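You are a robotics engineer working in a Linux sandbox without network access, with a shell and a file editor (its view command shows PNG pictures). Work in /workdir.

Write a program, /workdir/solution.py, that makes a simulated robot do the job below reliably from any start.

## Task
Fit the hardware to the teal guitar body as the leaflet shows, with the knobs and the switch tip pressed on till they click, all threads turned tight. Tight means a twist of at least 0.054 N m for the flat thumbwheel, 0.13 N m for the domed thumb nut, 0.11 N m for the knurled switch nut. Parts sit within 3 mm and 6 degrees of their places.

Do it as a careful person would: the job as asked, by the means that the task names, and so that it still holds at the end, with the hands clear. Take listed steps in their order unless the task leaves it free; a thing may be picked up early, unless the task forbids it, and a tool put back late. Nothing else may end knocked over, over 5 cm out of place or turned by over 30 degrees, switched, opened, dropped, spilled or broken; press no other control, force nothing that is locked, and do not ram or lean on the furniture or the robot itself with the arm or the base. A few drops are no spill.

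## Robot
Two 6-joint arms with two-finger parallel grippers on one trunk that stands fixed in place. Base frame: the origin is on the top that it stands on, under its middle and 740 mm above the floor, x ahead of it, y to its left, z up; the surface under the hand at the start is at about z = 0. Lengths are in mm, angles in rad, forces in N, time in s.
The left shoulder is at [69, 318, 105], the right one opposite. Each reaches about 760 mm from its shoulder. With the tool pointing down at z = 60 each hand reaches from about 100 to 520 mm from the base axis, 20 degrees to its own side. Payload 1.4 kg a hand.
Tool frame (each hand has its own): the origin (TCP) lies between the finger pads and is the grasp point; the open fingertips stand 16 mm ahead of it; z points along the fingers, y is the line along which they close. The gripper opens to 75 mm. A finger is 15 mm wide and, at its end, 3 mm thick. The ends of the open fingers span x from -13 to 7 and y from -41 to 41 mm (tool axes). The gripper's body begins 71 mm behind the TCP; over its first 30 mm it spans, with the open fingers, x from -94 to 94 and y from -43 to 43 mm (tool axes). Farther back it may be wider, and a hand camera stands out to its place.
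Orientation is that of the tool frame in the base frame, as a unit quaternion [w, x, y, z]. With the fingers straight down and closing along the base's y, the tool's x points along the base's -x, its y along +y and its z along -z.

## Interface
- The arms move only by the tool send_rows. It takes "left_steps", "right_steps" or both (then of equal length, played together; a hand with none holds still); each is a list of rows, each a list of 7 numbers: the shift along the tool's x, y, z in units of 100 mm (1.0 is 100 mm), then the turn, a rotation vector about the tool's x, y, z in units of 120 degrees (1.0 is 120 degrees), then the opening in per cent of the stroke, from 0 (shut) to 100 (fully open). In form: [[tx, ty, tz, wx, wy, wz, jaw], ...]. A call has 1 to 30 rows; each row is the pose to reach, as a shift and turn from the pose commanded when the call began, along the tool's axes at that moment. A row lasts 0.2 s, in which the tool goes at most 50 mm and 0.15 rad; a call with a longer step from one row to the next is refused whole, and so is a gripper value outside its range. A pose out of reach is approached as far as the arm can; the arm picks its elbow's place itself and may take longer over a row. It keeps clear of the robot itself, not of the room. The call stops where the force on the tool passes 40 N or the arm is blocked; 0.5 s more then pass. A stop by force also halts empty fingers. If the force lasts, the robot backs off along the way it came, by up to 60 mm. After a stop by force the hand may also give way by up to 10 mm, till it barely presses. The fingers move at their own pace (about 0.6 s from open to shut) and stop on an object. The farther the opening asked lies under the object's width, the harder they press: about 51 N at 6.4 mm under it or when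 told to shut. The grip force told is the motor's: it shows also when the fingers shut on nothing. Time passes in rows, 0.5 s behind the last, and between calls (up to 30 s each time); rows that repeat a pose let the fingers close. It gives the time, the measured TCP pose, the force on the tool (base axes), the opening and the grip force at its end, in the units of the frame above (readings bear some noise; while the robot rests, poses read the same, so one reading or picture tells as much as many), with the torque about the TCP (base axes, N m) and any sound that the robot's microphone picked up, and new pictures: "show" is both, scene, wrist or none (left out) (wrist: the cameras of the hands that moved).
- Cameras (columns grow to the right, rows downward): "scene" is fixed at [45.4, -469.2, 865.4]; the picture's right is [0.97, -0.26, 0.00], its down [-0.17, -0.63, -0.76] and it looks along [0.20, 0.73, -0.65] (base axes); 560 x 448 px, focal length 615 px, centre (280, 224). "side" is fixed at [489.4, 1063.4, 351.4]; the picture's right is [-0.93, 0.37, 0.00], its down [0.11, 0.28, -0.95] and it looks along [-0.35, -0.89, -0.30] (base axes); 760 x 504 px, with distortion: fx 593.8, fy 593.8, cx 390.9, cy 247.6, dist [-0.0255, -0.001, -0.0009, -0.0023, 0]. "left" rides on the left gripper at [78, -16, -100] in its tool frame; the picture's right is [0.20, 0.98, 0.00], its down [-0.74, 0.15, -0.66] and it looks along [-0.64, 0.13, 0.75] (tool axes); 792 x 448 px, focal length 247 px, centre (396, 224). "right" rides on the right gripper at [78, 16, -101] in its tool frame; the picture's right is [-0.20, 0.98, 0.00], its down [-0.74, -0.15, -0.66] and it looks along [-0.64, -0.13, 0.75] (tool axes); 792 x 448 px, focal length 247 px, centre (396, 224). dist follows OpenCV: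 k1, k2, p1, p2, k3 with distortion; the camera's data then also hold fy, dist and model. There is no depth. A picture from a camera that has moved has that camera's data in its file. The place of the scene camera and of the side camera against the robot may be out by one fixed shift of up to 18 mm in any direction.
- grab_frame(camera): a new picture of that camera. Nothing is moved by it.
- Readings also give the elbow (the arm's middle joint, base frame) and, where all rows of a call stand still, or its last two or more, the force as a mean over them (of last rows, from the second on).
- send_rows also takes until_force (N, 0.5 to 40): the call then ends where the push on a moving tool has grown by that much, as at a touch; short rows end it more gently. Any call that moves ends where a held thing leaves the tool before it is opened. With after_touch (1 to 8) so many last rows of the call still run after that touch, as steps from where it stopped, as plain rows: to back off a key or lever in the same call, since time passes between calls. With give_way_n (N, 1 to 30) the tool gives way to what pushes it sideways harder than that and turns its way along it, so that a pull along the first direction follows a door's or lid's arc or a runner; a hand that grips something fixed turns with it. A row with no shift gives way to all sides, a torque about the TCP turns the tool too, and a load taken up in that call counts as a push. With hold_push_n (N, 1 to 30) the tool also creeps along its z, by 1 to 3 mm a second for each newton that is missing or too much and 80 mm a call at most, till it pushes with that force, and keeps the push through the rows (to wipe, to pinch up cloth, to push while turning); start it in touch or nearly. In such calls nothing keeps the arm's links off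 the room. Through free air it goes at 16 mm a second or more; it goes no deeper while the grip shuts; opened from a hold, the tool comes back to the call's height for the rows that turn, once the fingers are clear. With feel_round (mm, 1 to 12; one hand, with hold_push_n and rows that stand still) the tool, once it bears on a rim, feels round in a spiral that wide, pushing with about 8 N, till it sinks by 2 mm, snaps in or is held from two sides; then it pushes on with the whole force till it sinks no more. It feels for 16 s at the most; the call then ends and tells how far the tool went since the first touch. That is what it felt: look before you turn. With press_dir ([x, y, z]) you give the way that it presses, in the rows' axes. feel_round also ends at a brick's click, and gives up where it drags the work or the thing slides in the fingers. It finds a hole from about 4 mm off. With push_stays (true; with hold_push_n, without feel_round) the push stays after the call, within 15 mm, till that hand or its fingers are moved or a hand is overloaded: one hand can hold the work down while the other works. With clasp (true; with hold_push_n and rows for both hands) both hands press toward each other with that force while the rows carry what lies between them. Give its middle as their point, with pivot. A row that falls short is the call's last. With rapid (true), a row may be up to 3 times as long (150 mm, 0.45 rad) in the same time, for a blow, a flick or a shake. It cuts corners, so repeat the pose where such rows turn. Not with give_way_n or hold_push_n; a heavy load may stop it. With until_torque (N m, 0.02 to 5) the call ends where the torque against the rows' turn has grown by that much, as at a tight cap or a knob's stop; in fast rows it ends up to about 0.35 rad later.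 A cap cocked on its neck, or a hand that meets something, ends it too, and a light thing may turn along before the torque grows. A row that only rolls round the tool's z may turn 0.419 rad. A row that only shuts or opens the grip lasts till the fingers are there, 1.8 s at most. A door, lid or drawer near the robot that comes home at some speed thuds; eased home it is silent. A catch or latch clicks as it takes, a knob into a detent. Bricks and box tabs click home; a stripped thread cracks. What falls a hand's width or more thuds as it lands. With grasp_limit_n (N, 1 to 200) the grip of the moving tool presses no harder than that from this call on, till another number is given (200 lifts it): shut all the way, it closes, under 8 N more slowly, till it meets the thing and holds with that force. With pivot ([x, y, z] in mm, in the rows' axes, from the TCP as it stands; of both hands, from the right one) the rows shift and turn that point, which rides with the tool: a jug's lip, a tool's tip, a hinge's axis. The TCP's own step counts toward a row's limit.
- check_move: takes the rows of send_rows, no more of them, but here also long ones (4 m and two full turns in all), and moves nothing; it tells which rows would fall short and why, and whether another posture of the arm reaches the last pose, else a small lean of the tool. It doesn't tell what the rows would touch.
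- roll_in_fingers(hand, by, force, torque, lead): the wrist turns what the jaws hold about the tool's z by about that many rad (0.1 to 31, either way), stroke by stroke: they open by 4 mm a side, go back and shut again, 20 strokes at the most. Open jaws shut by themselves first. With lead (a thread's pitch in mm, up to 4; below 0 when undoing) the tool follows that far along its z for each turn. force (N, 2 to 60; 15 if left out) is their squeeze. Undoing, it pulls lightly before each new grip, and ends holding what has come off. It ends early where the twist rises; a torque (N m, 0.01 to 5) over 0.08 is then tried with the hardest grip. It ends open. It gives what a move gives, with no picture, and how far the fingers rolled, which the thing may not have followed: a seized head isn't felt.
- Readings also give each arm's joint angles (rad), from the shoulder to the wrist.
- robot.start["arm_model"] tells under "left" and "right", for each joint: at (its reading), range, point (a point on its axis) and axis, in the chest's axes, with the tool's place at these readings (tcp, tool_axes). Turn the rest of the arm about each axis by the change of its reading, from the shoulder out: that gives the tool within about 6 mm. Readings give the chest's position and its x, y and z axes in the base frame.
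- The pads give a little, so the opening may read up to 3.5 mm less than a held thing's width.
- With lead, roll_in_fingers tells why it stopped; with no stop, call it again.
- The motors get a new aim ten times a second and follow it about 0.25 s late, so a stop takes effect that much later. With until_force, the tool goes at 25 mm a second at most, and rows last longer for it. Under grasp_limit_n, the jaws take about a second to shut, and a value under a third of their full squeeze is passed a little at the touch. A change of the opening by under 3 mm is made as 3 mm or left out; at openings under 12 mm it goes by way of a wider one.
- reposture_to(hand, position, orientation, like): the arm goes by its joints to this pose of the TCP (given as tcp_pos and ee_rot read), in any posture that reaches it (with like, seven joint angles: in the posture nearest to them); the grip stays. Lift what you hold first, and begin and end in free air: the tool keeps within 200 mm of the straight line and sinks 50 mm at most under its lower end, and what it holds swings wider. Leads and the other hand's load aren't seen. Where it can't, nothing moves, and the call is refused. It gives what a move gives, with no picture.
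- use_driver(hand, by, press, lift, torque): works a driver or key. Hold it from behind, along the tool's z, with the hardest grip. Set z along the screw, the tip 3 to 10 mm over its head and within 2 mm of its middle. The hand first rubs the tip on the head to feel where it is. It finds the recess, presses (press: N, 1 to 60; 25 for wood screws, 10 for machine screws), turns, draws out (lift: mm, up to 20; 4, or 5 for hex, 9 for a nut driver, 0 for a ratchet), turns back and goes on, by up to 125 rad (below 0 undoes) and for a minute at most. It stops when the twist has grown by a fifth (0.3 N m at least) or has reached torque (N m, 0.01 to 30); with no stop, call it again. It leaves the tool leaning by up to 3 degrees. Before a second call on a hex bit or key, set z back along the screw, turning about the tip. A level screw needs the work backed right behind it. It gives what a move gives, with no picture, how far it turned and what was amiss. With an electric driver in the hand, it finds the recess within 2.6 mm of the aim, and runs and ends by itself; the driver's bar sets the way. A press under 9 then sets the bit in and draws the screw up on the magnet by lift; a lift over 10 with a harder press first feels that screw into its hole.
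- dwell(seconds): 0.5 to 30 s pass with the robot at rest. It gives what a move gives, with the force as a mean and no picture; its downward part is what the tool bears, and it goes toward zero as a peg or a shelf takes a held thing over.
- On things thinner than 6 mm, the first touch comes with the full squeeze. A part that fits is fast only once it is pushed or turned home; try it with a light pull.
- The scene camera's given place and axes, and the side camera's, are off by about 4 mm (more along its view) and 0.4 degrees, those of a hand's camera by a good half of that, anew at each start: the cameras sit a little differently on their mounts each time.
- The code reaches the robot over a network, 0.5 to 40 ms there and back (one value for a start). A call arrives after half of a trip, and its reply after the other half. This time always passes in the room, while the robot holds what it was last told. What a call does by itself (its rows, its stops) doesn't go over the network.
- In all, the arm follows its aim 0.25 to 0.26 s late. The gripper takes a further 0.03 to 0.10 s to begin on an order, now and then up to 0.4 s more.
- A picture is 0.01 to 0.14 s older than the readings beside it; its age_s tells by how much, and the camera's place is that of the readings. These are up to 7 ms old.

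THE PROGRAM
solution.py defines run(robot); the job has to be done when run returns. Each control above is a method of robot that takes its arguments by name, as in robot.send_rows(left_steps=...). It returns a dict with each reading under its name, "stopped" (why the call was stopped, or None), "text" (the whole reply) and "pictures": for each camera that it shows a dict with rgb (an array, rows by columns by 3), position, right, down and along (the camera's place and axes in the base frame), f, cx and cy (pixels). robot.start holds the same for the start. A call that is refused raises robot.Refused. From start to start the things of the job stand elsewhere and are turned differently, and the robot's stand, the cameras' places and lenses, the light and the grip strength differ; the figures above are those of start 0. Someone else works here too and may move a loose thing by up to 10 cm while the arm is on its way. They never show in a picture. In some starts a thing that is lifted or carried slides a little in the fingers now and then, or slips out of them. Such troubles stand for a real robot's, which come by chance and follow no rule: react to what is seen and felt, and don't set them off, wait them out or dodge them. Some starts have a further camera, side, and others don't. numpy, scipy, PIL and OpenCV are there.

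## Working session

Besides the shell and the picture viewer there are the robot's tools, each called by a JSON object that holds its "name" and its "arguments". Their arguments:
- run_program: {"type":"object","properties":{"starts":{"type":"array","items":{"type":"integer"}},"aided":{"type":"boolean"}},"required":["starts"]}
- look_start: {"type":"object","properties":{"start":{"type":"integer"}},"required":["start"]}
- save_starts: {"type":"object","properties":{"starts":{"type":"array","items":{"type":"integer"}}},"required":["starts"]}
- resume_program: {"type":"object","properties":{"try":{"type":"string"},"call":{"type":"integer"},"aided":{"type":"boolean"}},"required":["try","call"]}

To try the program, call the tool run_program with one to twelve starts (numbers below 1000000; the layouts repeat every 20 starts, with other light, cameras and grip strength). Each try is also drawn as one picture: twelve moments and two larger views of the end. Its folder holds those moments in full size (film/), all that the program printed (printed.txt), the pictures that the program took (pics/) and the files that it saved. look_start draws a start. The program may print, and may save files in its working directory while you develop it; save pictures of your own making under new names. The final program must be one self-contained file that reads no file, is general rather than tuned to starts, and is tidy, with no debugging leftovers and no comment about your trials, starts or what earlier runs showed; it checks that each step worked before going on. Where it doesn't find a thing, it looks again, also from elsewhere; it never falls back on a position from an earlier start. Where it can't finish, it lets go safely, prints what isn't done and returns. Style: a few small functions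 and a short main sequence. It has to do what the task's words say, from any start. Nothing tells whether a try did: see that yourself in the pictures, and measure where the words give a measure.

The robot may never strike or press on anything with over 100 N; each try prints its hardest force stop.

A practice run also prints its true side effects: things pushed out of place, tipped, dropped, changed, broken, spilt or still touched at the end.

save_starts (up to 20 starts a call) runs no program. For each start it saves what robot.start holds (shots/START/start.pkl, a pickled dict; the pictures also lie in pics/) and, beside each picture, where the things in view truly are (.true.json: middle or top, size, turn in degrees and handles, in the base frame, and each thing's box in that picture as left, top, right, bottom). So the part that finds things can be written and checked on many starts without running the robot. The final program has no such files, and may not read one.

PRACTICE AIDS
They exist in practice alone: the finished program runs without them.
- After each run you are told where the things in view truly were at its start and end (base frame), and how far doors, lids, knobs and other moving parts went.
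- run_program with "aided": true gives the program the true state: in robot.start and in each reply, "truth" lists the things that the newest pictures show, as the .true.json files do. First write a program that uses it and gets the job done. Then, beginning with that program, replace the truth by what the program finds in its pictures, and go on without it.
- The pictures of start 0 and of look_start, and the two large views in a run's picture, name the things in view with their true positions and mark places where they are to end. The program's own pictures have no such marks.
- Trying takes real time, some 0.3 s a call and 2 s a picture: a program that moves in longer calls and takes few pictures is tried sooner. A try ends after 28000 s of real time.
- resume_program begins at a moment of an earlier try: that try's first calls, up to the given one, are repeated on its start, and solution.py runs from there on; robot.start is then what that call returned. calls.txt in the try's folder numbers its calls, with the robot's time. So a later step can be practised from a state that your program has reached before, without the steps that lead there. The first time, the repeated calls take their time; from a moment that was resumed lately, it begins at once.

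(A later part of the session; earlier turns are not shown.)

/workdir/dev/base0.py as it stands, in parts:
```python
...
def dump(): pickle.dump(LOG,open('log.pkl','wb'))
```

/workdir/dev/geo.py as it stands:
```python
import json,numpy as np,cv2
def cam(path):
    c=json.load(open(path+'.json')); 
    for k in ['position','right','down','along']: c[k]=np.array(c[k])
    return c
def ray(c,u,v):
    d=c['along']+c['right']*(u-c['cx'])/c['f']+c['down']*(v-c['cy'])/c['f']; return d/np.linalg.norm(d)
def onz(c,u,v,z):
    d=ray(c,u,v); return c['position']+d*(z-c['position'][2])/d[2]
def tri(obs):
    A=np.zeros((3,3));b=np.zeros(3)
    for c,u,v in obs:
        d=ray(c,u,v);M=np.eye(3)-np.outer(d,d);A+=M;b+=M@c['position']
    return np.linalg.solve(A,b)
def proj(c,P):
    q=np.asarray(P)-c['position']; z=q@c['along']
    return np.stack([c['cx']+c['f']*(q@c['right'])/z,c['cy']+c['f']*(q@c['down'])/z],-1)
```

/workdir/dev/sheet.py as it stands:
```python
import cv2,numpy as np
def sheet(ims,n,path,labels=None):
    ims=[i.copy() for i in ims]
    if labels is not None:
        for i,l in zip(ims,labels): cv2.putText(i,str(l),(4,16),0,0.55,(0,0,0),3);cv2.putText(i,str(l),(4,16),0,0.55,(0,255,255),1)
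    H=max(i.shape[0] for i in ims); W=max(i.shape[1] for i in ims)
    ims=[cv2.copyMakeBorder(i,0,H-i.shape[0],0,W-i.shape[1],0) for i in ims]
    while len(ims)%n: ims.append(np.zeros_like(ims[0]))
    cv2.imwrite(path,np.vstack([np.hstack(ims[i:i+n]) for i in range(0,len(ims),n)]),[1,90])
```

View /workdir/view/a.jpg

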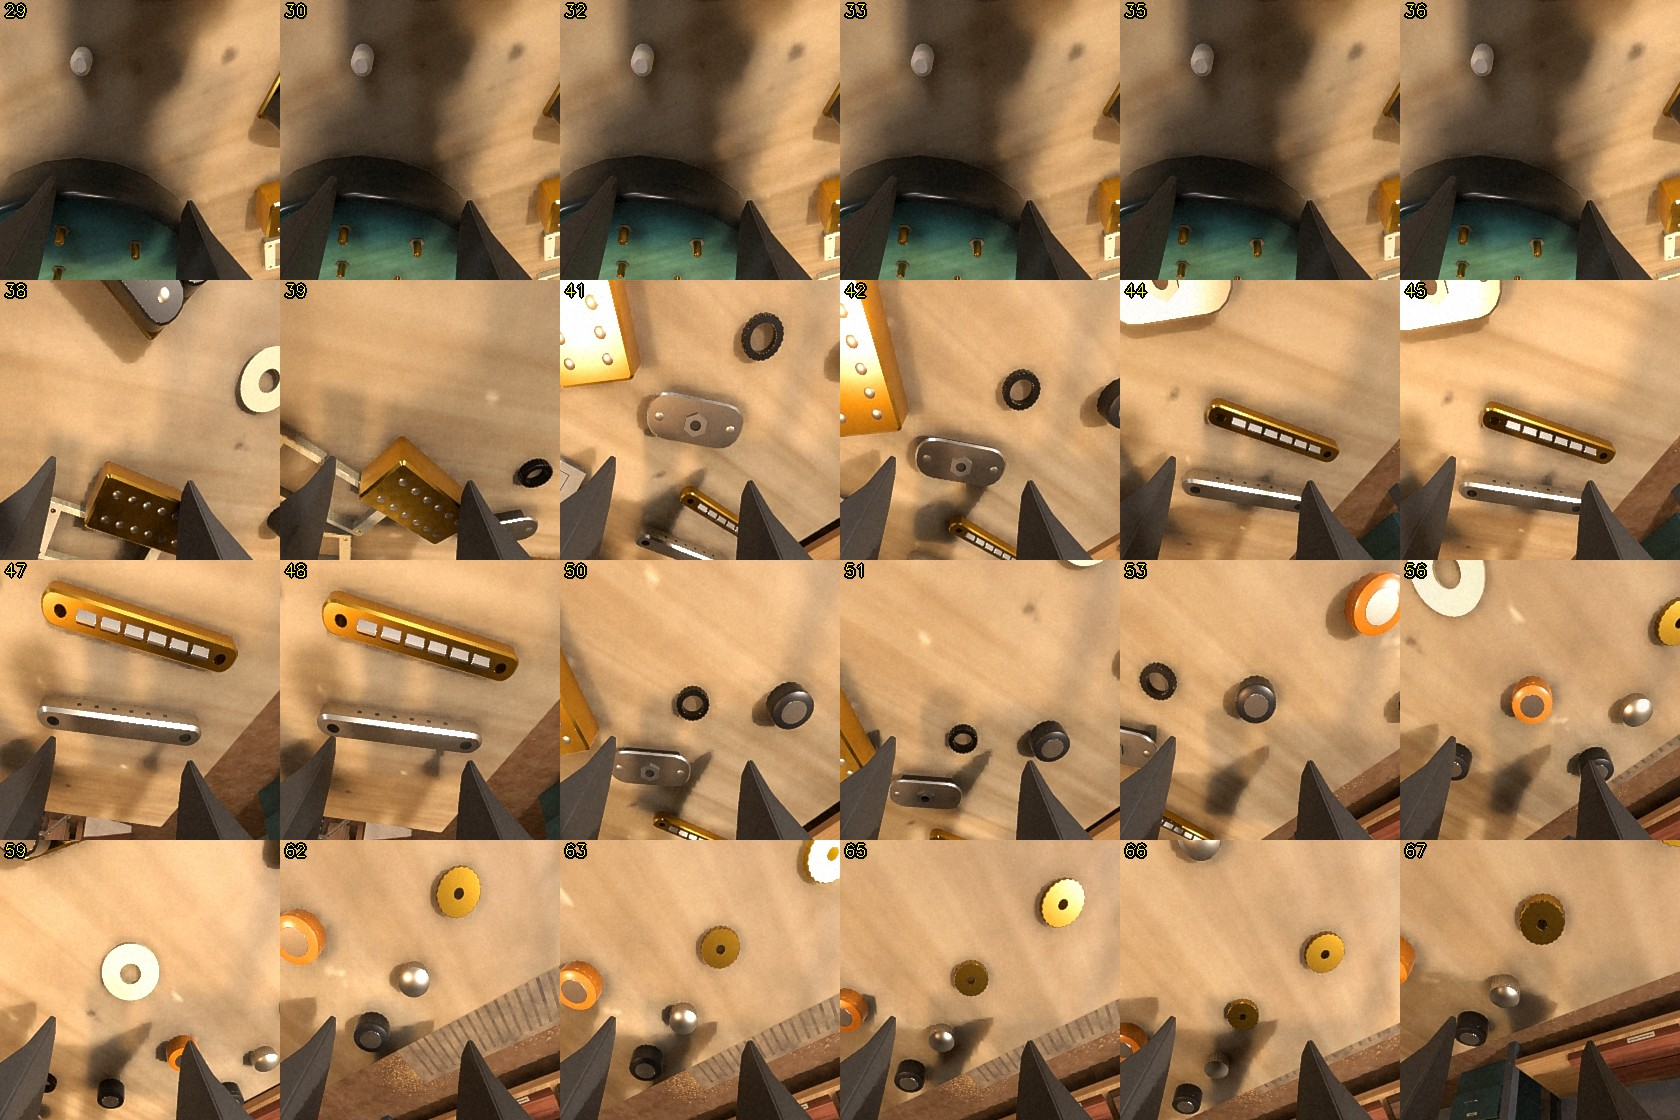

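```bash
cd /workdir/dev; cat > kin.py <<'E'
import numpy as np, pickle
from scipy.spatial.transform import Rotation as Rot
class Kin:
    def __init__(s,start,hand):
        m=start['arm_model'][hand]; c=np.array(start['chest position'])
        s.ids=[0,1,3,4,5,6]
        s.at=np.array(m['at'])[s.ids]; s.pt=np.array(m['point'])[s.ids]+c; s.ax=np.array(m['axis'])[s.ids]; s.ax/=np.linalg.norm(s.ax,axis=1)[:,None]
        s.rng=np.array(m['range'])[s.ids]
        s.p0=np.array(m['tcp'])+c; s.R0=Rot.from_matrix(np.array(m['tool_axes']).T).as_matrix()
    def fk(s,q,jac=False):
        R=np.eye(3);t=np.zeros(3);A=[];P=[]
        for k in range(6):
            A.append(R@s.ax[k]);P.append(R@s.pt[k]+t)
            Rk=Rot.from_rotvec(s.ax[k]*(q[k]-s.at[k])).as_matrix()
            t=t+R@(s.pt[k]-Rk@s.pt[k]);R=R@Rk
        p=R@s.p0+t
        if jac:
            A=np.array(A);return p,R@s.R0,np.vstack([np.cross(A,p-np.array(P)).T,A.T])
        return p,R@s.R0
    def ik(s,p,R,q):
        q=np.array(q,float)
        for i in range(60):
            p1,R1,J=s.fk(q,True);e=np.r_[p-p1,200*Rot.from_matrix(R@R1.T).as_rotvec()];J[3:]*=200
            d=np.linalg.solve(J.T@J+10*np.eye(6),J.T@e);q+=d/max(1,np.abs(d).max()/0.3)
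            if np.abs(d).max()<1e-5:break
        return q,np.linalg.norm(e)
if __name__=='__main__':
    st=pickle.load(open('../shots/0/start.pkl','rb'))
    K=Kin(st,'left')
    L=pickle.load(open('../runs/005_start0/log.pkl','rb'))
    E=[]
    for tag,r,pic in L:
        p,R=K.fk(np.array(r['left_joint angles'])[K.ids]); q=r['left_ee_rot'];Rr=Rot.from_quat([*q[1:],q[0]]).as_matrix()
        E.append(np.r_[p-r['left_tcp_pos'],Rot.from_matrix(R@Rr.T).as_rotvec(degrees=True),Rr.T@(pic['position']-r['left_tcp_pos']),Rr.T@pic['along']])
    np.set_printoptions(precision=3,suppress=True);print(np.mean(E,0),np.std(E,0))
    for z in [15,30,45,60,70,80,90,100,120,140,160,180]:
      for tl in [0,10,20,30]:
        ok=[]
        q=np.array([0,.45,1.3,1.4,1.57,0])
        for r in range(60,700,4):
            q,e=K.ik(np.array([60+r,300,z]),Rot.from_euler('y',-tl,degrees=True).as_matrix()@np.diag([-1.,1,-1]),q)
            if e<.1 and (q>K.rng[:,0]).all() and (q<K.rng[:,1]).all(): ok.append(r)
        print(z,tl,(min(ok),max(ok)) if ok else None,end=' | ')
      print()
E
python3 kin.py
cat > rect.py <<'E'
import numpy as np,cv2,pickle
from geo import *
def ortho(pic,z,x0,x1,y0,y1,s=1.0):
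    X,Y=np.meshgrid(np.arange(x1,x0,-1/s),np.arange(y1,y0,-1/s),indexing='ij')
    uv=proj(pic,np.stack([X,Y,np.full_like(X,z)],-1)).astype(np.float32)
    return cv2.remap(np.ascontiguousarray(pic['rgb'][:,:,::-1]),uv[...,0],uv[...,1],cv2.INTER_CUBIC)
E
python3 -c "
from rect import *
from sheet import *
ims=[]
for s in range(20):
    st=pickle.load(open(f'../shots/{s}/start.pkl','rb'))
    im=ortho(st['pictures']['scene'],42.,0.,650.,-350.,700.,0.4)
    for y,r in [(300,455),(-300,455)]: cv2.circle(im,(int((700-y)*.4),int((650-60)*.4)),int(r*.4),(0,0,255),1)
    ims.append(im)
sheet(ims,4,'../view/a.jpg',range(20))
"
```

```text
[   0.07     0.045    0.016   -0.009   -0.004    0.015   78.198  -16.296
 -101.561   -0.643    0.133    0.754] [0.287 0.229 0.228 0.061 0.062 0.063 0.229 0.215 0.198 0.001 0.001 0.001]
15 0 (60, 464) | 15 10 (60, 508) | 15 20 (60, 552) | 15 30 (60, 596) | 
30 0 (60, 460) | 30 10 (60, 504) | 30 20 (60, 548) | 30 30 (60, 592) | 
45 0 (60, 452) | 45 10 (60, 500) | 45 20 (60, 544) | 45 30 (60, 588) | 
60 0 (60, 444) | 60 10 (60, 492) | 60 20 (60, 536) | 60 30 (60, 584) | 
70 0 (60, 436) | 70 10 (60, 488) | 70 20 (60, 532) | 70 30 (60, 580) | 
80 0 (60, 428) | 80 10 (60, 484) | 80 20 (60, 528) | 80 30 (60, 576) | 
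90 0 (60, 420) | 90 10 (60, 476) | 90 20 (60, 524) | 90 30 (60, 568) | 
100 0 (60, 412) | 100 10 (60, 472) | 100 20 (60, 520) | 100 30 (60, 564) | 
120 0 (60, 388) | 120 10 (60, 456) | 120 20 (60, 508) | 120 30 (60, 556) | 
140 0 (84, 360) | 140 10 (68, 440) | 140 20 (60, 496) | 140 30 (60, 544) | 
160 0 (124, 324) | 160 10 (88, 416) | 160 20 (68, 480) | 160 30 (60, 532) | 
180 0 (216, 228) | 180 10 (116, 388) | 180 20 (88, 464) | 180 30 (68, 516) | 
```

View /workdir/view/a.jpg

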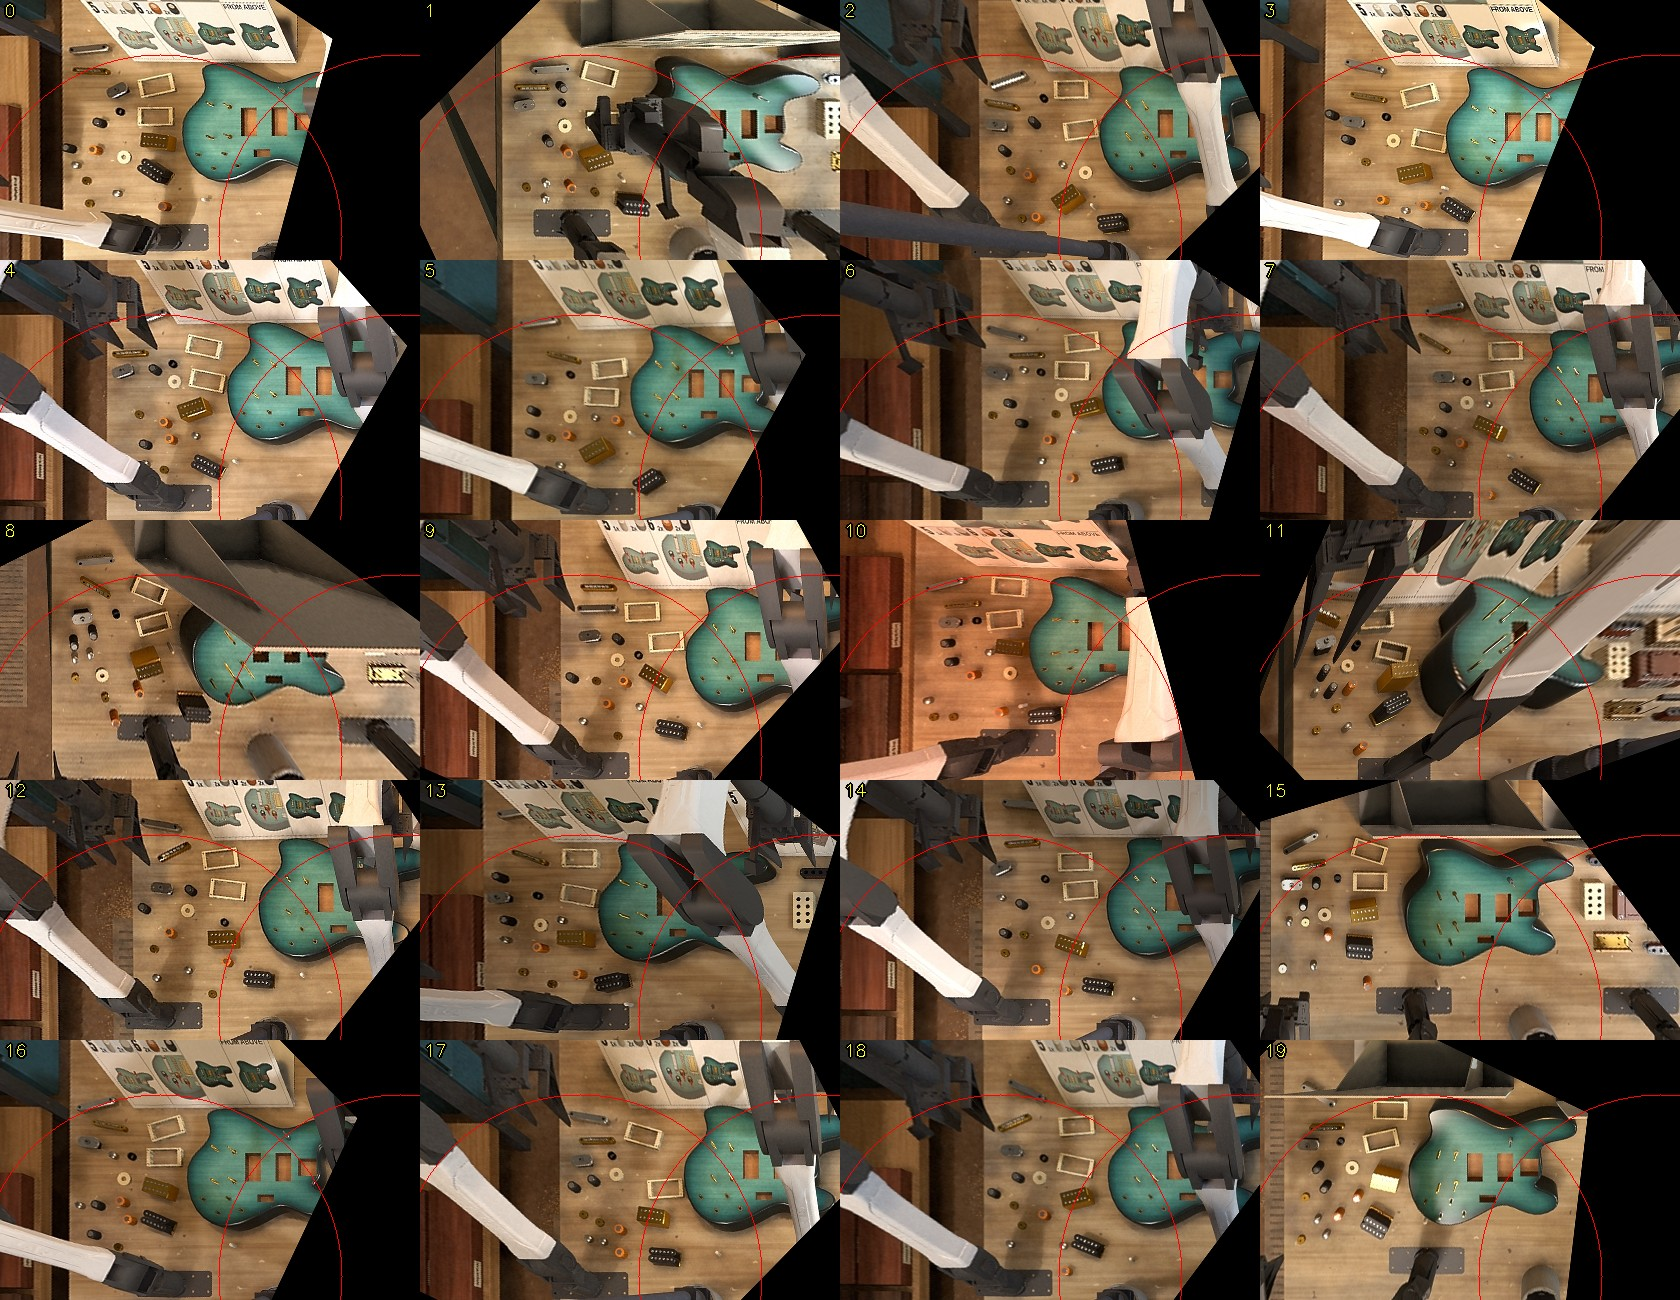

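```bash
cd /workdir/dev
python3 -c "
from rect import *
from sheet import *
st=pickle.load(open(f'../shots/0/start.pkl','rb'))
im=ortho(st['pictures']['scene'],42.,170.,520.,-160.,270.,2)
for y in range(-150,270,50): cv2.line(im,((270-y)*2,0),((270-y)*2,12),(0,0,255));cv2.putText(im,str(y),((270-y)*2,25),0,.4,(0,0,255))
for x in range(200,520,50): cv2.line(im,(0,(520-x)*2),(12,(520-x)*2),(0,0,255));cv2.putText(im,str(x),(14,(520-x)*2),0,.4,(0,0,255))
L=pickle.load(open('../runs/005_start0/log.pkl','rb'))
a=cv2.resize(np.ascontiguousarray(L[26][2]['rgb'][::-1,::-1,::-1])[180:,200:620],None,fx=2.6,fy=2.6,interpolation=cv2.INTER_CUBIC)
b=cv2.resize(np.ascontiguousarray(L[28][2]['rgb'][::-1,::-1,::-1])[220:,300:600],None,fx=3,fy=3,interpolation=cv2.INTER_CUBIC)
c=cv2.resize(np.ascontiguousarray(L[25][2]['rgb'][::-1,::-1,::-1])[220:,250:550],None,fx=3,fy=3,interpolation=cv2.INTER_CUBIC)
sheet([im,a[:,:900],b,c],2,'../view/a.jpg')
"
```

```text
(no output)
```

View /workdir/view/a.jpg

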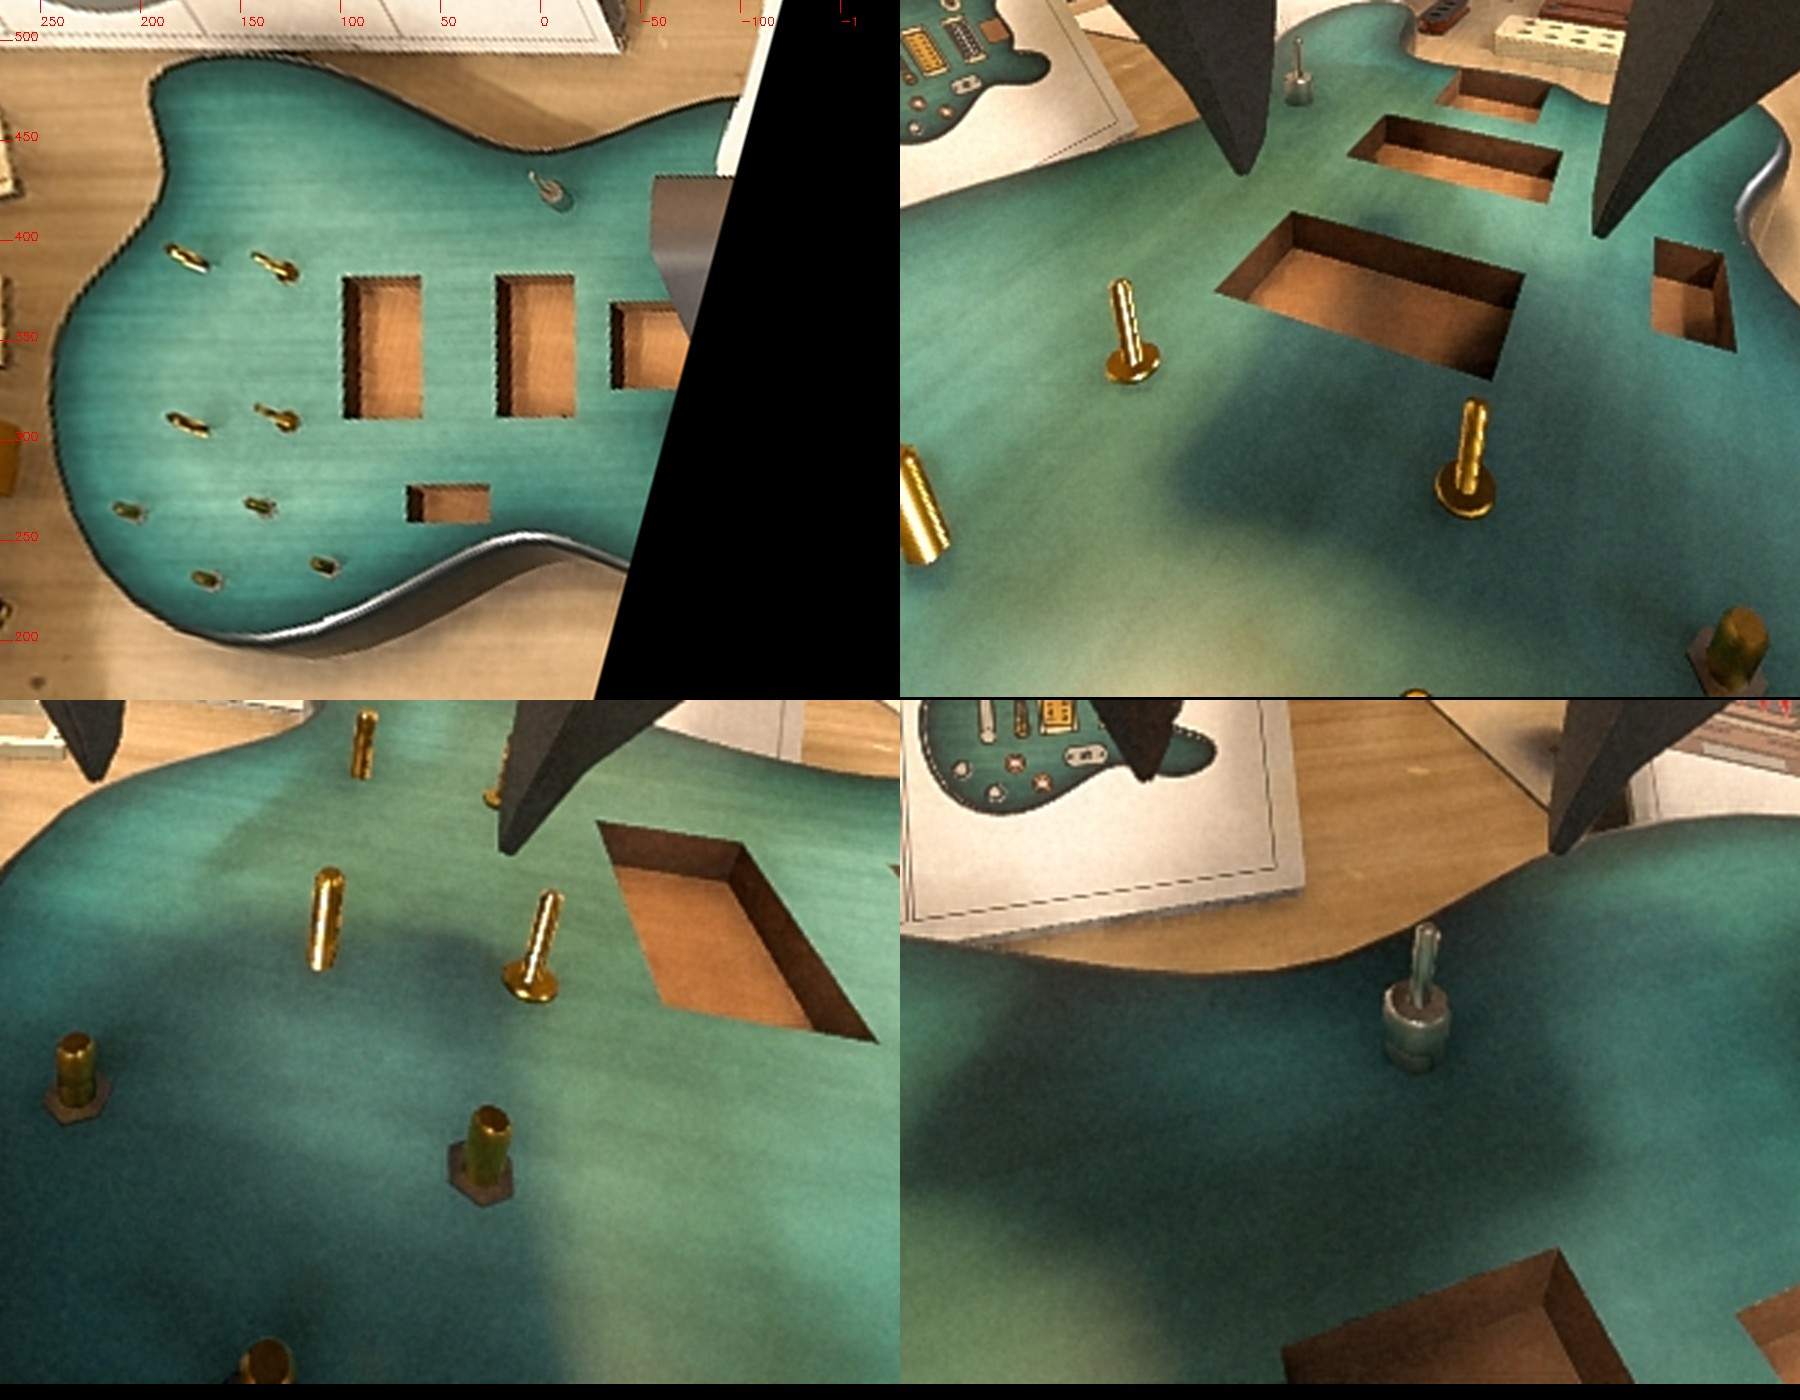

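```bash
cd /workdir/dev; cat > eng.py <<'E'
import numpy as np, cv2
from scipy.spatial.transform import Rotation as Rot
def pose(R=np.eye(3),p=(0,0,0)):
    T=np.eye(4);T[:3,:3]=R;T[:3,3]=p;return T
def twist(x): return pose(Rot.from_rotvec(x[3:]).as_matrix(),x[:3])
def untwist(T): return np.r_[T[:3,3],Rot.from_matrix(T[:3,:3]).as_rotvec()]
def app(T,P): return np.asarray(P)@T[:3,:3].T+T[:3,3]
inv=np.linalg.inv
def campose(pic): return pose(Rot.from_matrix(np.c_[pic['right'],pic['down'],pic['along']]).as_matrix(),pic['position'])
F,CX,CY=247.4,395.5,223.5
def project(Q): return Q[...,:2]/np.maximum(Q[...,2:],1)*F+[CX,CY]
def circle(r,z,x=0,y=0,n=36):
    a=np.arange(n)*2*np.pi/n; return np.c_[x+r*np.cos(a),y+r*np.sin(a),np.full(n,z)]
def rrect(a,b,z,r=0,x=0,y=0):
    if r==0: return np.array([[x+s*a/2,y+t*b/2,z] for s,t in [(1,1),(-1,1),(-1,-1),(1,-1)]])
    out=[]
    for k,(s,t) in enumerate([(1,1),(-1,1),(-1,-1),(1,-1)]):
        an=(k+np.linspace(0,1,7))*np.pi/2
        out.append(np.c_[x+s*(a/2-r)+r*np.cos(an),y+t*(b/2-r)+r*np.sin(an),np.full(7,z)])
    return np.vstack(out)
def turned(prof,x=0,y=0): return np.vstack([circle(r,z,x,y) for r,z in prof])
def hull_samples(P,T,step=3.):
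    """returns i,j,t, uv, n"""
    uv=project(app(T,P)); h=cv2.convexHull(uv.astype(np.float32),returnPoints=False).ravel()
    i,j=h,np.roll(h,-1); e=uv[j]-uv[i]; L=np.hypot(*e.T); c=np.r_[0,np.cumsum(L)]
    s=np.arange(step/2,min(c[-1],6000),step); k=np.searchsorted(c,s)-1; t=(s-c[k])/L[k]
    n=np.c_[e[k,1],-e[k,0]]/L[k,None]
    return i[k],j[k],t,n,uv[h]
def profiles(img,uv,n,r,side=1.0):
    o=np.arange(-r,r+.01,.5); t=np.c_[-n[:,1],n[:,0]]; acc=0
    for s in (-side,0,side):
        g=((uv+s*t)[:,None]+o[None,:,None]*n[:,None]).astype(np.float32)
        acc=acc+cv2.remap(img,g[...,0],g[...,1],cv2.INTER_LINEAR,borderMode=cv2.BORDER_REPLICATE)
    return o,acc/3
def teal(c): return (c[...,1]-c[...,0])/(c[...,1]+c[...,0]+20)
def edges(img,uv,n,r,gate=None):
    o,p=profiles(img,uv,n,r+3)
    g=np.linalg.norm(p[:,2:]-p[:,:-2],axis=2)[:,4:-4]; o=o[5:-5]
    ins,out=p[:,1:-9],p[:,9:-1]
    s=g/(20+(ins+out).mean(2)/2)**.5
    if gate=='teal': s=s*np.clip((teal(out)-teal(ins))/.15,0,1)*np.clip((teal(out)+.05)/.1,0,1)*np.clip((.12-teal(ins))/.1,0,1)
    pk=(g[:,1:-1]>=g[:,2:])&(g[:,1:-1]>g[:,:-2])
    sc=s[:,1:-1]*pk*np.exp(-.5*(o[1:-1]/r)**2*2)
    k=sc.argmax(1)+1;a=np.arange(len(k));l,m,rr=g[a,k-1],g[a,k],g[a,k+1]
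    d=o[k]+.25*(l-rr)/np.minimum(l-2*m+rr,-1e-6)
    return d,sc[a,k-1]
def jac(Q,n):
    """d(n.uv)/dQ"""
    z=Q[:,2:]; return F*np.c_[n/z,-(n*Q[:,:2]).sum(1,keepdims=True)/z**2]
def draw(im,P,T,col=(0,0,255),s=1):
    uv=(project(app(T,P))+.5)*s-.5; h=cv2.convexHull((uv*16).astype(np.int32)); cv2.polylines(im,[h],True,col,1,cv2.LINE_AA,4)
E
cat > fingermask.py <<'E'
import pickle,numpy as np,cv2
L=pickle.load(open('../runs/005_start0/log.pkl','rb'))
A=np.array([l[2]['rgb'] for l in L]).astype(np.float32)
sat=np.percentile((A.max(3)-A.min(3))/(A.max(3)+10),80,axis=0); v=np.percentile(A.max(3),80,axis=0)
m=((sat<.3)&(v<150)).astype(np.uint8); m=cv2.morphologyEx(m,cv2.MORPH_CLOSE,np.ones((25,25)))
n,l,st,_=cv2.connectedComponentsWithStats(m); m=(l==1+st[1:,4].argmax()).astype(np.uint8)
np.save('mask0.npy',m)
cv2.imwrite('../view/a.jpg',np.vstack([np.median(A,0)[:,:,::-1]*1.5,np.repeat(m[...,None]*255,3,2)]))
E
python3 fingermask.py
cat > body0.py <<'E'
from eng import *
import pickle
from scipy import ndimage
PAR=dict(cw=40,cl=71.6,ny=-77,jx=-78,jy=-33,jw=18.6,jl=42,pk0=-114,pk1=-155,pkw=44,
 by=47.2,bx=37.3,br=2.2,bh=21,cr=6,ch=2,ty=89.6,tx=41,tr=3,th=22,
 p0x=-83,p0y=123.5,p1x=-80.6,p1y=58,p2x=-117,p2y=84.5,p3x=-110,p3y=25.5,pr=3,ph=12,sx=73,sy=-90,sr=6,sh=13,lr=1.8,lh=27)
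def solids(p):
    S=[('cav',rrect(p['cl'],p['cw'],0)),('cav',rrect(p['cl'],p['cw'],0,y=p['ny'])),('cav',rrect(p['jw'],p['jl'],0,x=p['jx'],y=p['jy'])),
       ('pocket',rrect(p['pkw'],p['pk0']-p['pk1'],0,y=(p['pk0']+p['pk1'])/2))]
    for s in (1,-1):
        r=p['br'];S.append(('post',turned([(r,p['ch']),(r,p['bh']-1),(r-.8,p['bh'])],s*p['bx'],p['by'])))
        S.append(('collar',turned([(p['cr'],0),(p['cr'],p['ch'])],s*p['bx'],p['by'])))
        r=p['tr'];S.append(('stud',turned([(r,0),(r,p['th']-1),(r-.8,p['th'])],s*p['tx'],p['ty'])))
    for k in range(4):
        r=p['pr'];S.append(('pot',turned([(r,2),(r,p['ph']-1),(r-.8,p['ph'])],p[f'p{k}x'],p[f'p{k}y'])))
    S.append(('sw',turned([(p['sr'],0),(p['sr'],p['sh']-1),(p['sr']-.8,p['sh'])],p['sx'],p['sy'])))
    S.append(('lever',turned([(p['lr'],p['sh']),(p['lr'],p['lh']-1),(p['lr']-.7,p['lh'])],p['sx'],p['sy'])))
    return S
def measure(img,mask,S,T,r,kinds=None):
    H=[hull_samples(P,T,2.5) if app(T,P)[:,2].min()>20 else None for k,P in S]
    dep=[np.linalg.norm(app(T,P.mean(0))) for k,P in S]
    out=[]
    for a,((kind,P),h) in enumerate(zip(S,H)):
        if h is None or (kinds and kind not in kinds): continue
        i,j,t,n,poly=h; X=P[i]*(1-t[:,None])+P[j]*t[:,None]; uv=project(app(T,X))
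        ok=(uv>4).all(1)&(uv<[787,443]).all(1)
        if not ok.any(): continue
        m=mask.copy()
        for b,hh in enumerate(H):
            if b!=a and hh is not None and S[b][0] not in('cav','pocket'):
                pl=np.round(hh[4]).astype(np.int32);cv2.fillConvexPoly(m,pl,1);cv2.polylines(m,[pl],True,1,4)
        ok[ok]=m[uv[ok,1].astype(int),uv[ok,0].astype(int)]==0
        if kind=='pocket': ok&=X[:,1]>-145
        if kind=='pot': ok&=X[:,2]>6
        if not ok.any(): continue
        d,s=edges(img,uv[ok],n[ok],r,None if kind in('sw','lever') else 'teal'); g=s>.6
        out.append(dict(a=np.full(g.sum(),a),i=i[ok][g],j=j[ok][g],t=t[ok][g],X=X[ok][g],n=n[ok][g],c=((uv[ok]*n[ok]).sum(1)+d)[g]))
    return {k:np.concatenate([o[k] for o in out]) for k in out[0]} if out else None
def solve(M,T,sig,T0,prior):
    for it in range(4):
        Q=app(T,M['X']);e=M['c']-(project(Q)*M['n']).sum(1);g=jac(Q,M['n'])
        J=np.c_[g,np.cross(Q,g)];w=1/(1+(e/sig)**2)/sig**2
        x0=untwist(T@inv(T0))
        dx=np.linalg.solve(J.T@(J*w[:,None])+np.diag(prior**-2.),J.T@(w*e)-x0*prior**-2.);T=twist(dx)@T
    return T,e
def coarse(img,mask,S,T):
    X,Y=np.meshgrid(np.arange(-180,180.),np.arange(-240,200.),indexing='ij');Q=app(T,np.stack([X,Y,0*X],-1));uv=project(Q).astype(np.float32)
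    t=np.clip(teal(img)/.1,-1,1)*(1-mask);o=cv2.remap(t.astype(np.float32),uv[...,0],uv[...,1],cv2.INTER_LINEAR)*(Q[...,2]>20)
    tp=np.zeros(X.shape,np.uint8)
    for k,P in S[:4]: cv2.fillConvexPoly(tp,(P[:,1::-1]+[240,180]).astype(np.int32),1)
    tp=(cv2.dilate(tp,np.ones((21,21)))-2.*tp).astype(np.float32)[45:-45,45:-45]
    sc=cv2.matchTemplate(o.astype(np.float32),tp,cv2.TM_CCORR);k=np.unravel_index(sc.argmax(),sc.shape)
    return T@pose(p=[k[0]-45,k[1]-45,0])
if __name__=='__main__':
    from sheet import *
    from scipy.optimize import least_squares
    L=pickle.load(open('../runs/005_start0/log.pkl','rb'))
    mask=cv2.dilate(np.load('mask0.npy'),np.ones((9,9)))
    B=pose(p=[346.2,78.8,42]);idx=[5,6,7,8,10,11,12,13,14,15,16,17,18,20,21,22,23,24,25,26,27,28]
    Ts={};I={}
    S=solids(PAR)
    for k in idx:
        img=I[k]=cv2.GaussianBlur(L[k][2]['rgb'].astype(np.float32),(0,0),.6)
        T0=T=coarse(img,mask,S,inv(campose(L[k][2]))@B)
        for r in [10,8,6,4,3,3,2]:
            M=measure(img,mask,S,T,r,['cav','pocket'] if r>4 else None);T,e=solve(M,T,r/4,T0,np.array([10,10,10,.05,.05,.05]))
        Ts[k]=T
    names=[n for n in PAR if n not in('pk1',)]
    for rnd in range(4):
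        S=solids(PAR);Ms={k:measure(I[k],mask,S,Ts[k],3 if rnd<2 else 2) for k in idx}
        off=np.r_[0,np.cumsum([len(P) for _,P in S])]
        def f(x):
            p=dict(PAR,**dict(zip(names,x)));P=np.vstack([P for _,P in solids(p)]);out=[]
            for m,k in enumerate(idx):
                M=Ms[k];X=P[off[M['a']]+M['i']]*(1-M['t'][:,None])+P[off[M['a']]+M['j']]*M['t'][:,None]
                T=twist(x[len(names)+6*m:][:6]*[1,1,1,.01,.01,.01])@Ts[k]
                out.append(M['c']-(project(app(T,X))*M['n']).sum(1))
            return np.concatenate(out+[[(p['tx']-41)*10]*100])
        x0=np.r_[[PAR[n] for n in names],np.zeros(6*len(idx))]
        R=least_squares(f,x0,loss='cauchy',f_scale=.4,max_nfev=8)
        PAR.update(zip(names,R.x))
        for m,k in enumerate(idx): Ts[k]=twist(R.x[len(names)+6*m:][:6]*[1,1,1,.01,.01,.01])@Ts[k]
        print(len(R.fun),np.median(abs(R.fun)),{n:round(float(v),2) for n,v in PAR.items()})
    pickle.dump((PAR,Ts),open('body0.pkl','wb'))
    ims=[]
    for k in [12,15,25,26]:
        im=cv2.resize(np.ascontiguousarray(L[k][2]['rgb'][:,:,::-1]),None,fx=2,fy=2,interpolation=cv2.INTER_CUBIC)
        for _,P in solids(PAR): draw(im,P,Ts[k],s=2)
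        ims.append(im[:560,300:1150])
    sheet(ims,2,'../view/a.jpg')
    np.set_printoptions(precision=2,suppress=True)
    for k in idx:
        D=campose(L[k][2])@Ts[k]; print(k,D[:3,3],Rot.from_matrix(D[:3,:3]).as_rotvec(degrees=True))
E
time python3 body0.py
```

```text
7525 0.1468635410337491 {'cw': 39.87, 'cl': 71.86, 'ny': -76.89, 'jx': -78.85, 'jy': -32.68, 'jw': 19.85, 'jl': 41.89, 'pk0': -114.39, 'pk1': -155.0, 'pkw': 44.2, 'by': 47.19, 'bx': 37.37, 'br': 2.42, 'bh': 22.24, 'cr': 5.63, 'ch': 2.41, 'ty': 88.99, 'tx': 41.0, 'tr': 2.84, 'th': 21.99, 'p0x': -82.53, 'p0y': 123.75, 'p1x': -80.72, 'p1y': 58.58, 'p2x': -117.04, 'p2y': 84.74, 'p3x': -110.88, 'p3y': 26.3, 'pr': 2.94, 'ph': 11.87, 'sx': 72.56, 'sy': -90.55, 'sr': 5.58, 'sh': 11.88, 'lr': 1.43, 'lh': 26.9}
7528 0.13236636006747204 {'cw': 39.86, 'cl': 71.87, 'ny': -76.87, 'jx': -78.83, 'jy': -32.6, 'jw': 19.83, 'jl': 41.85, 'pk0': -114.33, 'pk1': -155.0, 'pkw': 44.22, 'by': 46.54, 'bx': 37.24, 'br': 1.87, 'bh': 22.83, 'cr': 5.11, 'ch': 2.15, 'ty': 88.97, 'tx': 41.0, 'tr': 2.85, 'th': 21.99, 'p0x': -82.47, 'p0y': 123.64, 'p1x': -80.67, 'p1y': 58.61, 'p2x': -117.24, 'p2y': 84.85, 'p3x': -111.1, 'p3y': 26.17, 'pr': 2.96, 'ph': 11.88, 'sx': 72.58, 'sy': -90.71, 'sr': 5.66, 'sh': 11.5, 'lr': 1.52, 'lh': 26.9}
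7502 0.10956971297676432 {'cw': 39.38, 'cl': 71.35, 'ny': -75.97, 'jx': -78.03, 'jy': -31.96, 'jw': 19.52, 'jl': 41.21, 'pk0': -113.06, 'pk1': -155.0, 'pkw': 43.89, 'by': 45.93, 'bx': 37.01, 'br': 1.92, 'bh': 22.69, 'cr': 5.1, 'ch': 1.89, 'ty': 87.89, 'tx': 41.0, 'tr': 2.82, 'th': 21.55, 'p0x': -81.94, 'p0y': 121.96, 'p1x': -80.05, 'p1y': 57.91, 'p2x': -116.22, 'p2y': 83.93, 'p3x': -110.03, 'p3y': 25.93, 'pr': 2.92, 'ph': 11.72, 'sx': 72.0, 'sy': -90.0, 'sr': 5.69, 'sh': 11.15, 'lr': 1.66, 'lh': 26.22}[ WARN:0@7.896] global loadsave.cpp:1063 imwrite_ Unsupported depth image for selected encoder is fallbacked to CV_8U.
Traceback (most recent call last):
  File "/workdir/dev/body0.py", line 80, in <module>
    R=least_squares(f,x0,loss='cauchy',f_scale=.4,max_nfev=8)
  File "/workdir/dev/body0.py", line 75, in f
    M=Ms[k];X=P[off[M['a']]+M['i']]*(1-M['t'][:,None])+P[off[M['a']]+M['j']]*M['t'][:,None]
                    ~^^^^^
TypeError: 'NoneType' object is not subscriptable

real	0m9.539s
user	0m11.565s
sys	0m0.454s
```

View /workdir/view/a.jpg

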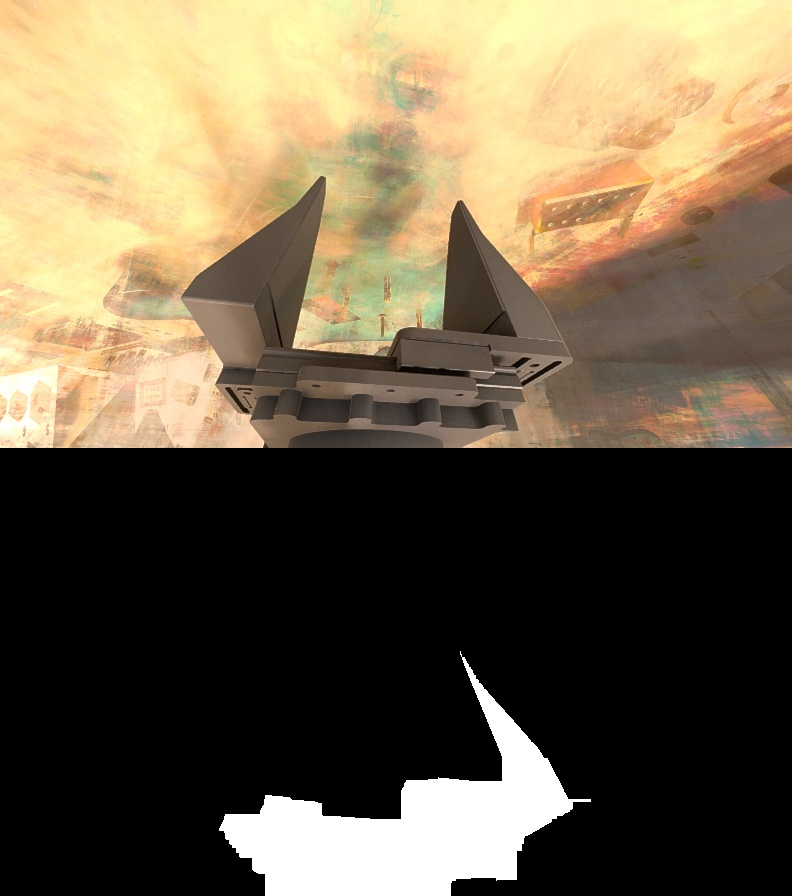

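```bash
cd /workdir/dev; python3 -c "
import numpy as np,cv2
m=np.zeros((448,792),np.uint8)
cv2.fillPoly(m,[np.array([(324,175),(327,182),(318,240),(293,350),(386,352),(396,328),(444,329),(447,245),(456,203),(461,199),(495,250),(540,300),(575,355),(520,420),(520,447),(250,447),(215,385),(222,368),(180,298),(200,275),(260,237),(295,208)])],1)
np.save('mask0.npy',m)"
sed -i 's/idx=\[5,6,7,8,10,11,12,13,14,15,16,17,18,20,21,22,23,24,25,26,27,28\]/idx=[5,6,7,8,10,11,12,13,14,15,16,17,18,19,20,21,22,23,24,25,26,27,28]/; s/^PAR=dict.*/PAR=dict(cw=39.4,cl=71.4,ny=-76,jx=-78,jy=-32,jw=19.4,jl=41.4,pk0=-113,pk1=-155,pkw=44,/; s/^ by=47.2.*/ by=46,bx=37,br=2,bh=22.7,cr=5.1,ch=2,ty=88,tx=41,tr=2.9,th=21.6,/; s/^ p0x=-83.*/ p0x=-82,p0y=122,p1x=-80,p1y=58,p2x=-116,p2y=84,p3x=-110,p3y=26,pr=3,ph=12,sx=72,sy=-90,sr=5.8,sh=11.5,lr=1.7,lh=26.5)/' body0.py; time python3 body0.py
```

```text
7701 0.10569548387718442 {'cw': 39.42, 'cl': 71.36, 'ny': -76.02, 'jx': -78.0, 'jy': -32.02, 'jw': 19.38, 'jl': 41.25, 'pk0': -113.13, 'pk1': -155.0, 'pkw': 43.86, 'by': 45.95, 'bx': 37.02, 'br': 1.92, 'bh': 22.7, 'cr': 5.08, 'ch': 1.9, 'ty': 87.94, 'tx': 41.0, 'tr': 2.82, 'th': 21.56, 'p0x': -81.96, 'p0y': 122.04, 'p1x': -80.09, 'p1y': 57.96, 'p2x': -116.37, 'p2y': 83.91, 'p3x': -110.11, 'p3y': 25.92, 'pr': 2.92, 'ph': 11.76, 'sx': 72.08, 'sy': -90.11, 'sr': 5.76, 'sh': 11.02, 'lr': 1.78, 'lh': 26.27}
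7675 0.10065350398434703 {'cw': 39.42, 'cl': 71.38, 'ny': -76.04, 'jx': -78.02, 'jy': -32.02, 'jw': 19.38, 'jl': 41.25, 'pk0': -113.16, 'pk1': -155.0, 'pkw': 43.9, 'by': 45.95, 'bx': 37.03, 'br': 1.91, 'bh': 22.67, 'cr': 5.07, 'ch': 1.91, 'ty': 87.97, 'tx': 41.0, 'tr': 2.82, 'th': 21.55, 'p0x': -81.99, 'p0y': 122.03, 'p1x': -80.1, 'p1y': 57.96, 'p2x': -116.22, 'p2y': 84.03, 'p3x': -110.16, 'p3y': 25.93, 'pr': 2.92, 'ph': 11.76, 'sx': 72.04, 'sy': -90.06, 'sr': 5.72, 'sh': 11.02, 'lr': 1.79, 'lh': 26.36}
7641 0.09821446609720397 {'cw': 39.43, 'cl': 71.38, 'ny': -76.05, 'jx': -78.03, 'jy': -32.03, 'jw': 19.39, 'jl': 41.26, 'pk0': -113.18, 'pk1': -155.0, 'pkw': 43.9, 'by': 45.96, 'bx': 37.04, 'br': 1.92, 'bh': 22.68, 'cr': 5.08, 'ch': 1.88, 'ty': 87.98, 'tx': 41.0, 'tr': 2.82, 'th': 21.56, 'p0x': -82.0, 'p0y': 122.06, 'p1x': -80.1, 'p1y': 57.98, 'p2x': -116.21, 'p2y': 84.04, 'p3x': -110.18, 'p3y': 25.92, 'pr': 2.93, 'ph': 11.75, 'sx': 72.03, 'sy': -90.07, 'sr': 5.72, 'sh': 11.05, 'lr': 1.83, 'lh': 26.41}
7649 0.09946878805317283 {'cw': 39.43, 'cl': 71.39, 'ny': -76.05, 'jx': -78.04, 'jy': -32.03, 'jw': 19.39, 'jl': 41.26, 'pk0': -113.18, 'pk1': -155.0, 'pkw': 43.9, 'by': 45.96, 'bx': 37.05, 'br': 1.92, 'bh': 22.68, 'cr': 5.09, 'ch': 1.85, 'ty': 87.98, 'tx': 41.0, 'tr': 2.82, 'th': 21.55, 'p0x': -82.0, 'p0y': 122.07, 'p1x': -80.11, 'p1y': 57.99, 'p2x': -116.21, 'p2y': 84.04, 'p3x': -110.18, 'p3y': 25.93, 'pr': 2.93, 'ph': 11.76, 'sx': 72.03, 'sy': -90.08, 'sr': 5.72, 'sh': 11.06, 'lr': 1.85, 'lh': 26.41}
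5 [348.75  59.63  45.42] [-0.83  0.22  0.36]
6 [344.17  60.23  44.06] [-1.11  0.96  0.24]
7 [346.3   62.14  45.64] [-1.09  0.86  0.57]
8 [345.09  60.78  45.62] [-1.2   0.88  0.26]
10 [344.91  60.75  45.74] [-1.27  0.94  0.24]
11 [344.3   60.05  45.37] [-1.3   0.89  0.08]
12 [340.07  61.03  44.11] [-1.51  1.3   0.16]
13 [341.84  62.58  44.6 ] [-1.35  1.31  0.51]
14 [343.25  61.04  44.45] [-1.37  1.13  0.3 ]
15 [346.34  61.71  45.36] [-1.35  0.84  0.55]
16 [346.25  62.72  46.23] [-1.29  0.92  0.49]
17 [345.08  61.39  46.37] [-1.26  0.87  0.28]
18 [344.1   62.29  44.97] [-1.37  1.17  0.39]
19 [341.16  62.23  43.43] [-1.24  1.18  0.19]
20 [341.08  63.82  44.69] [-1.25  1.32  0.47]
21 [349.17  96.97  44.71] [ 0.26 10.77  0.16]
22 [395.65 125.5   39.93] [ 1.93 -0.16  0.15]
23 [346.29  61.76  45.29] [-1.3   0.92 -0.09]
24 [347.75  62.56  46.  ] [-1.24  0.73  0.16]
25 [345.48  61.22  47.17] [-0.82  1.17  0.17]
26 [342.68  61.31  45.47] [-1.52  1.3   0.06]
27 [343.13  61.44  46.57] [-1.52  1.08  0.19]
28 [347.29  62.57  45.03] [-1.26  0.93  0.16]
real	0m13.154s
user	0m16.010s
sys	0m0.447s
```

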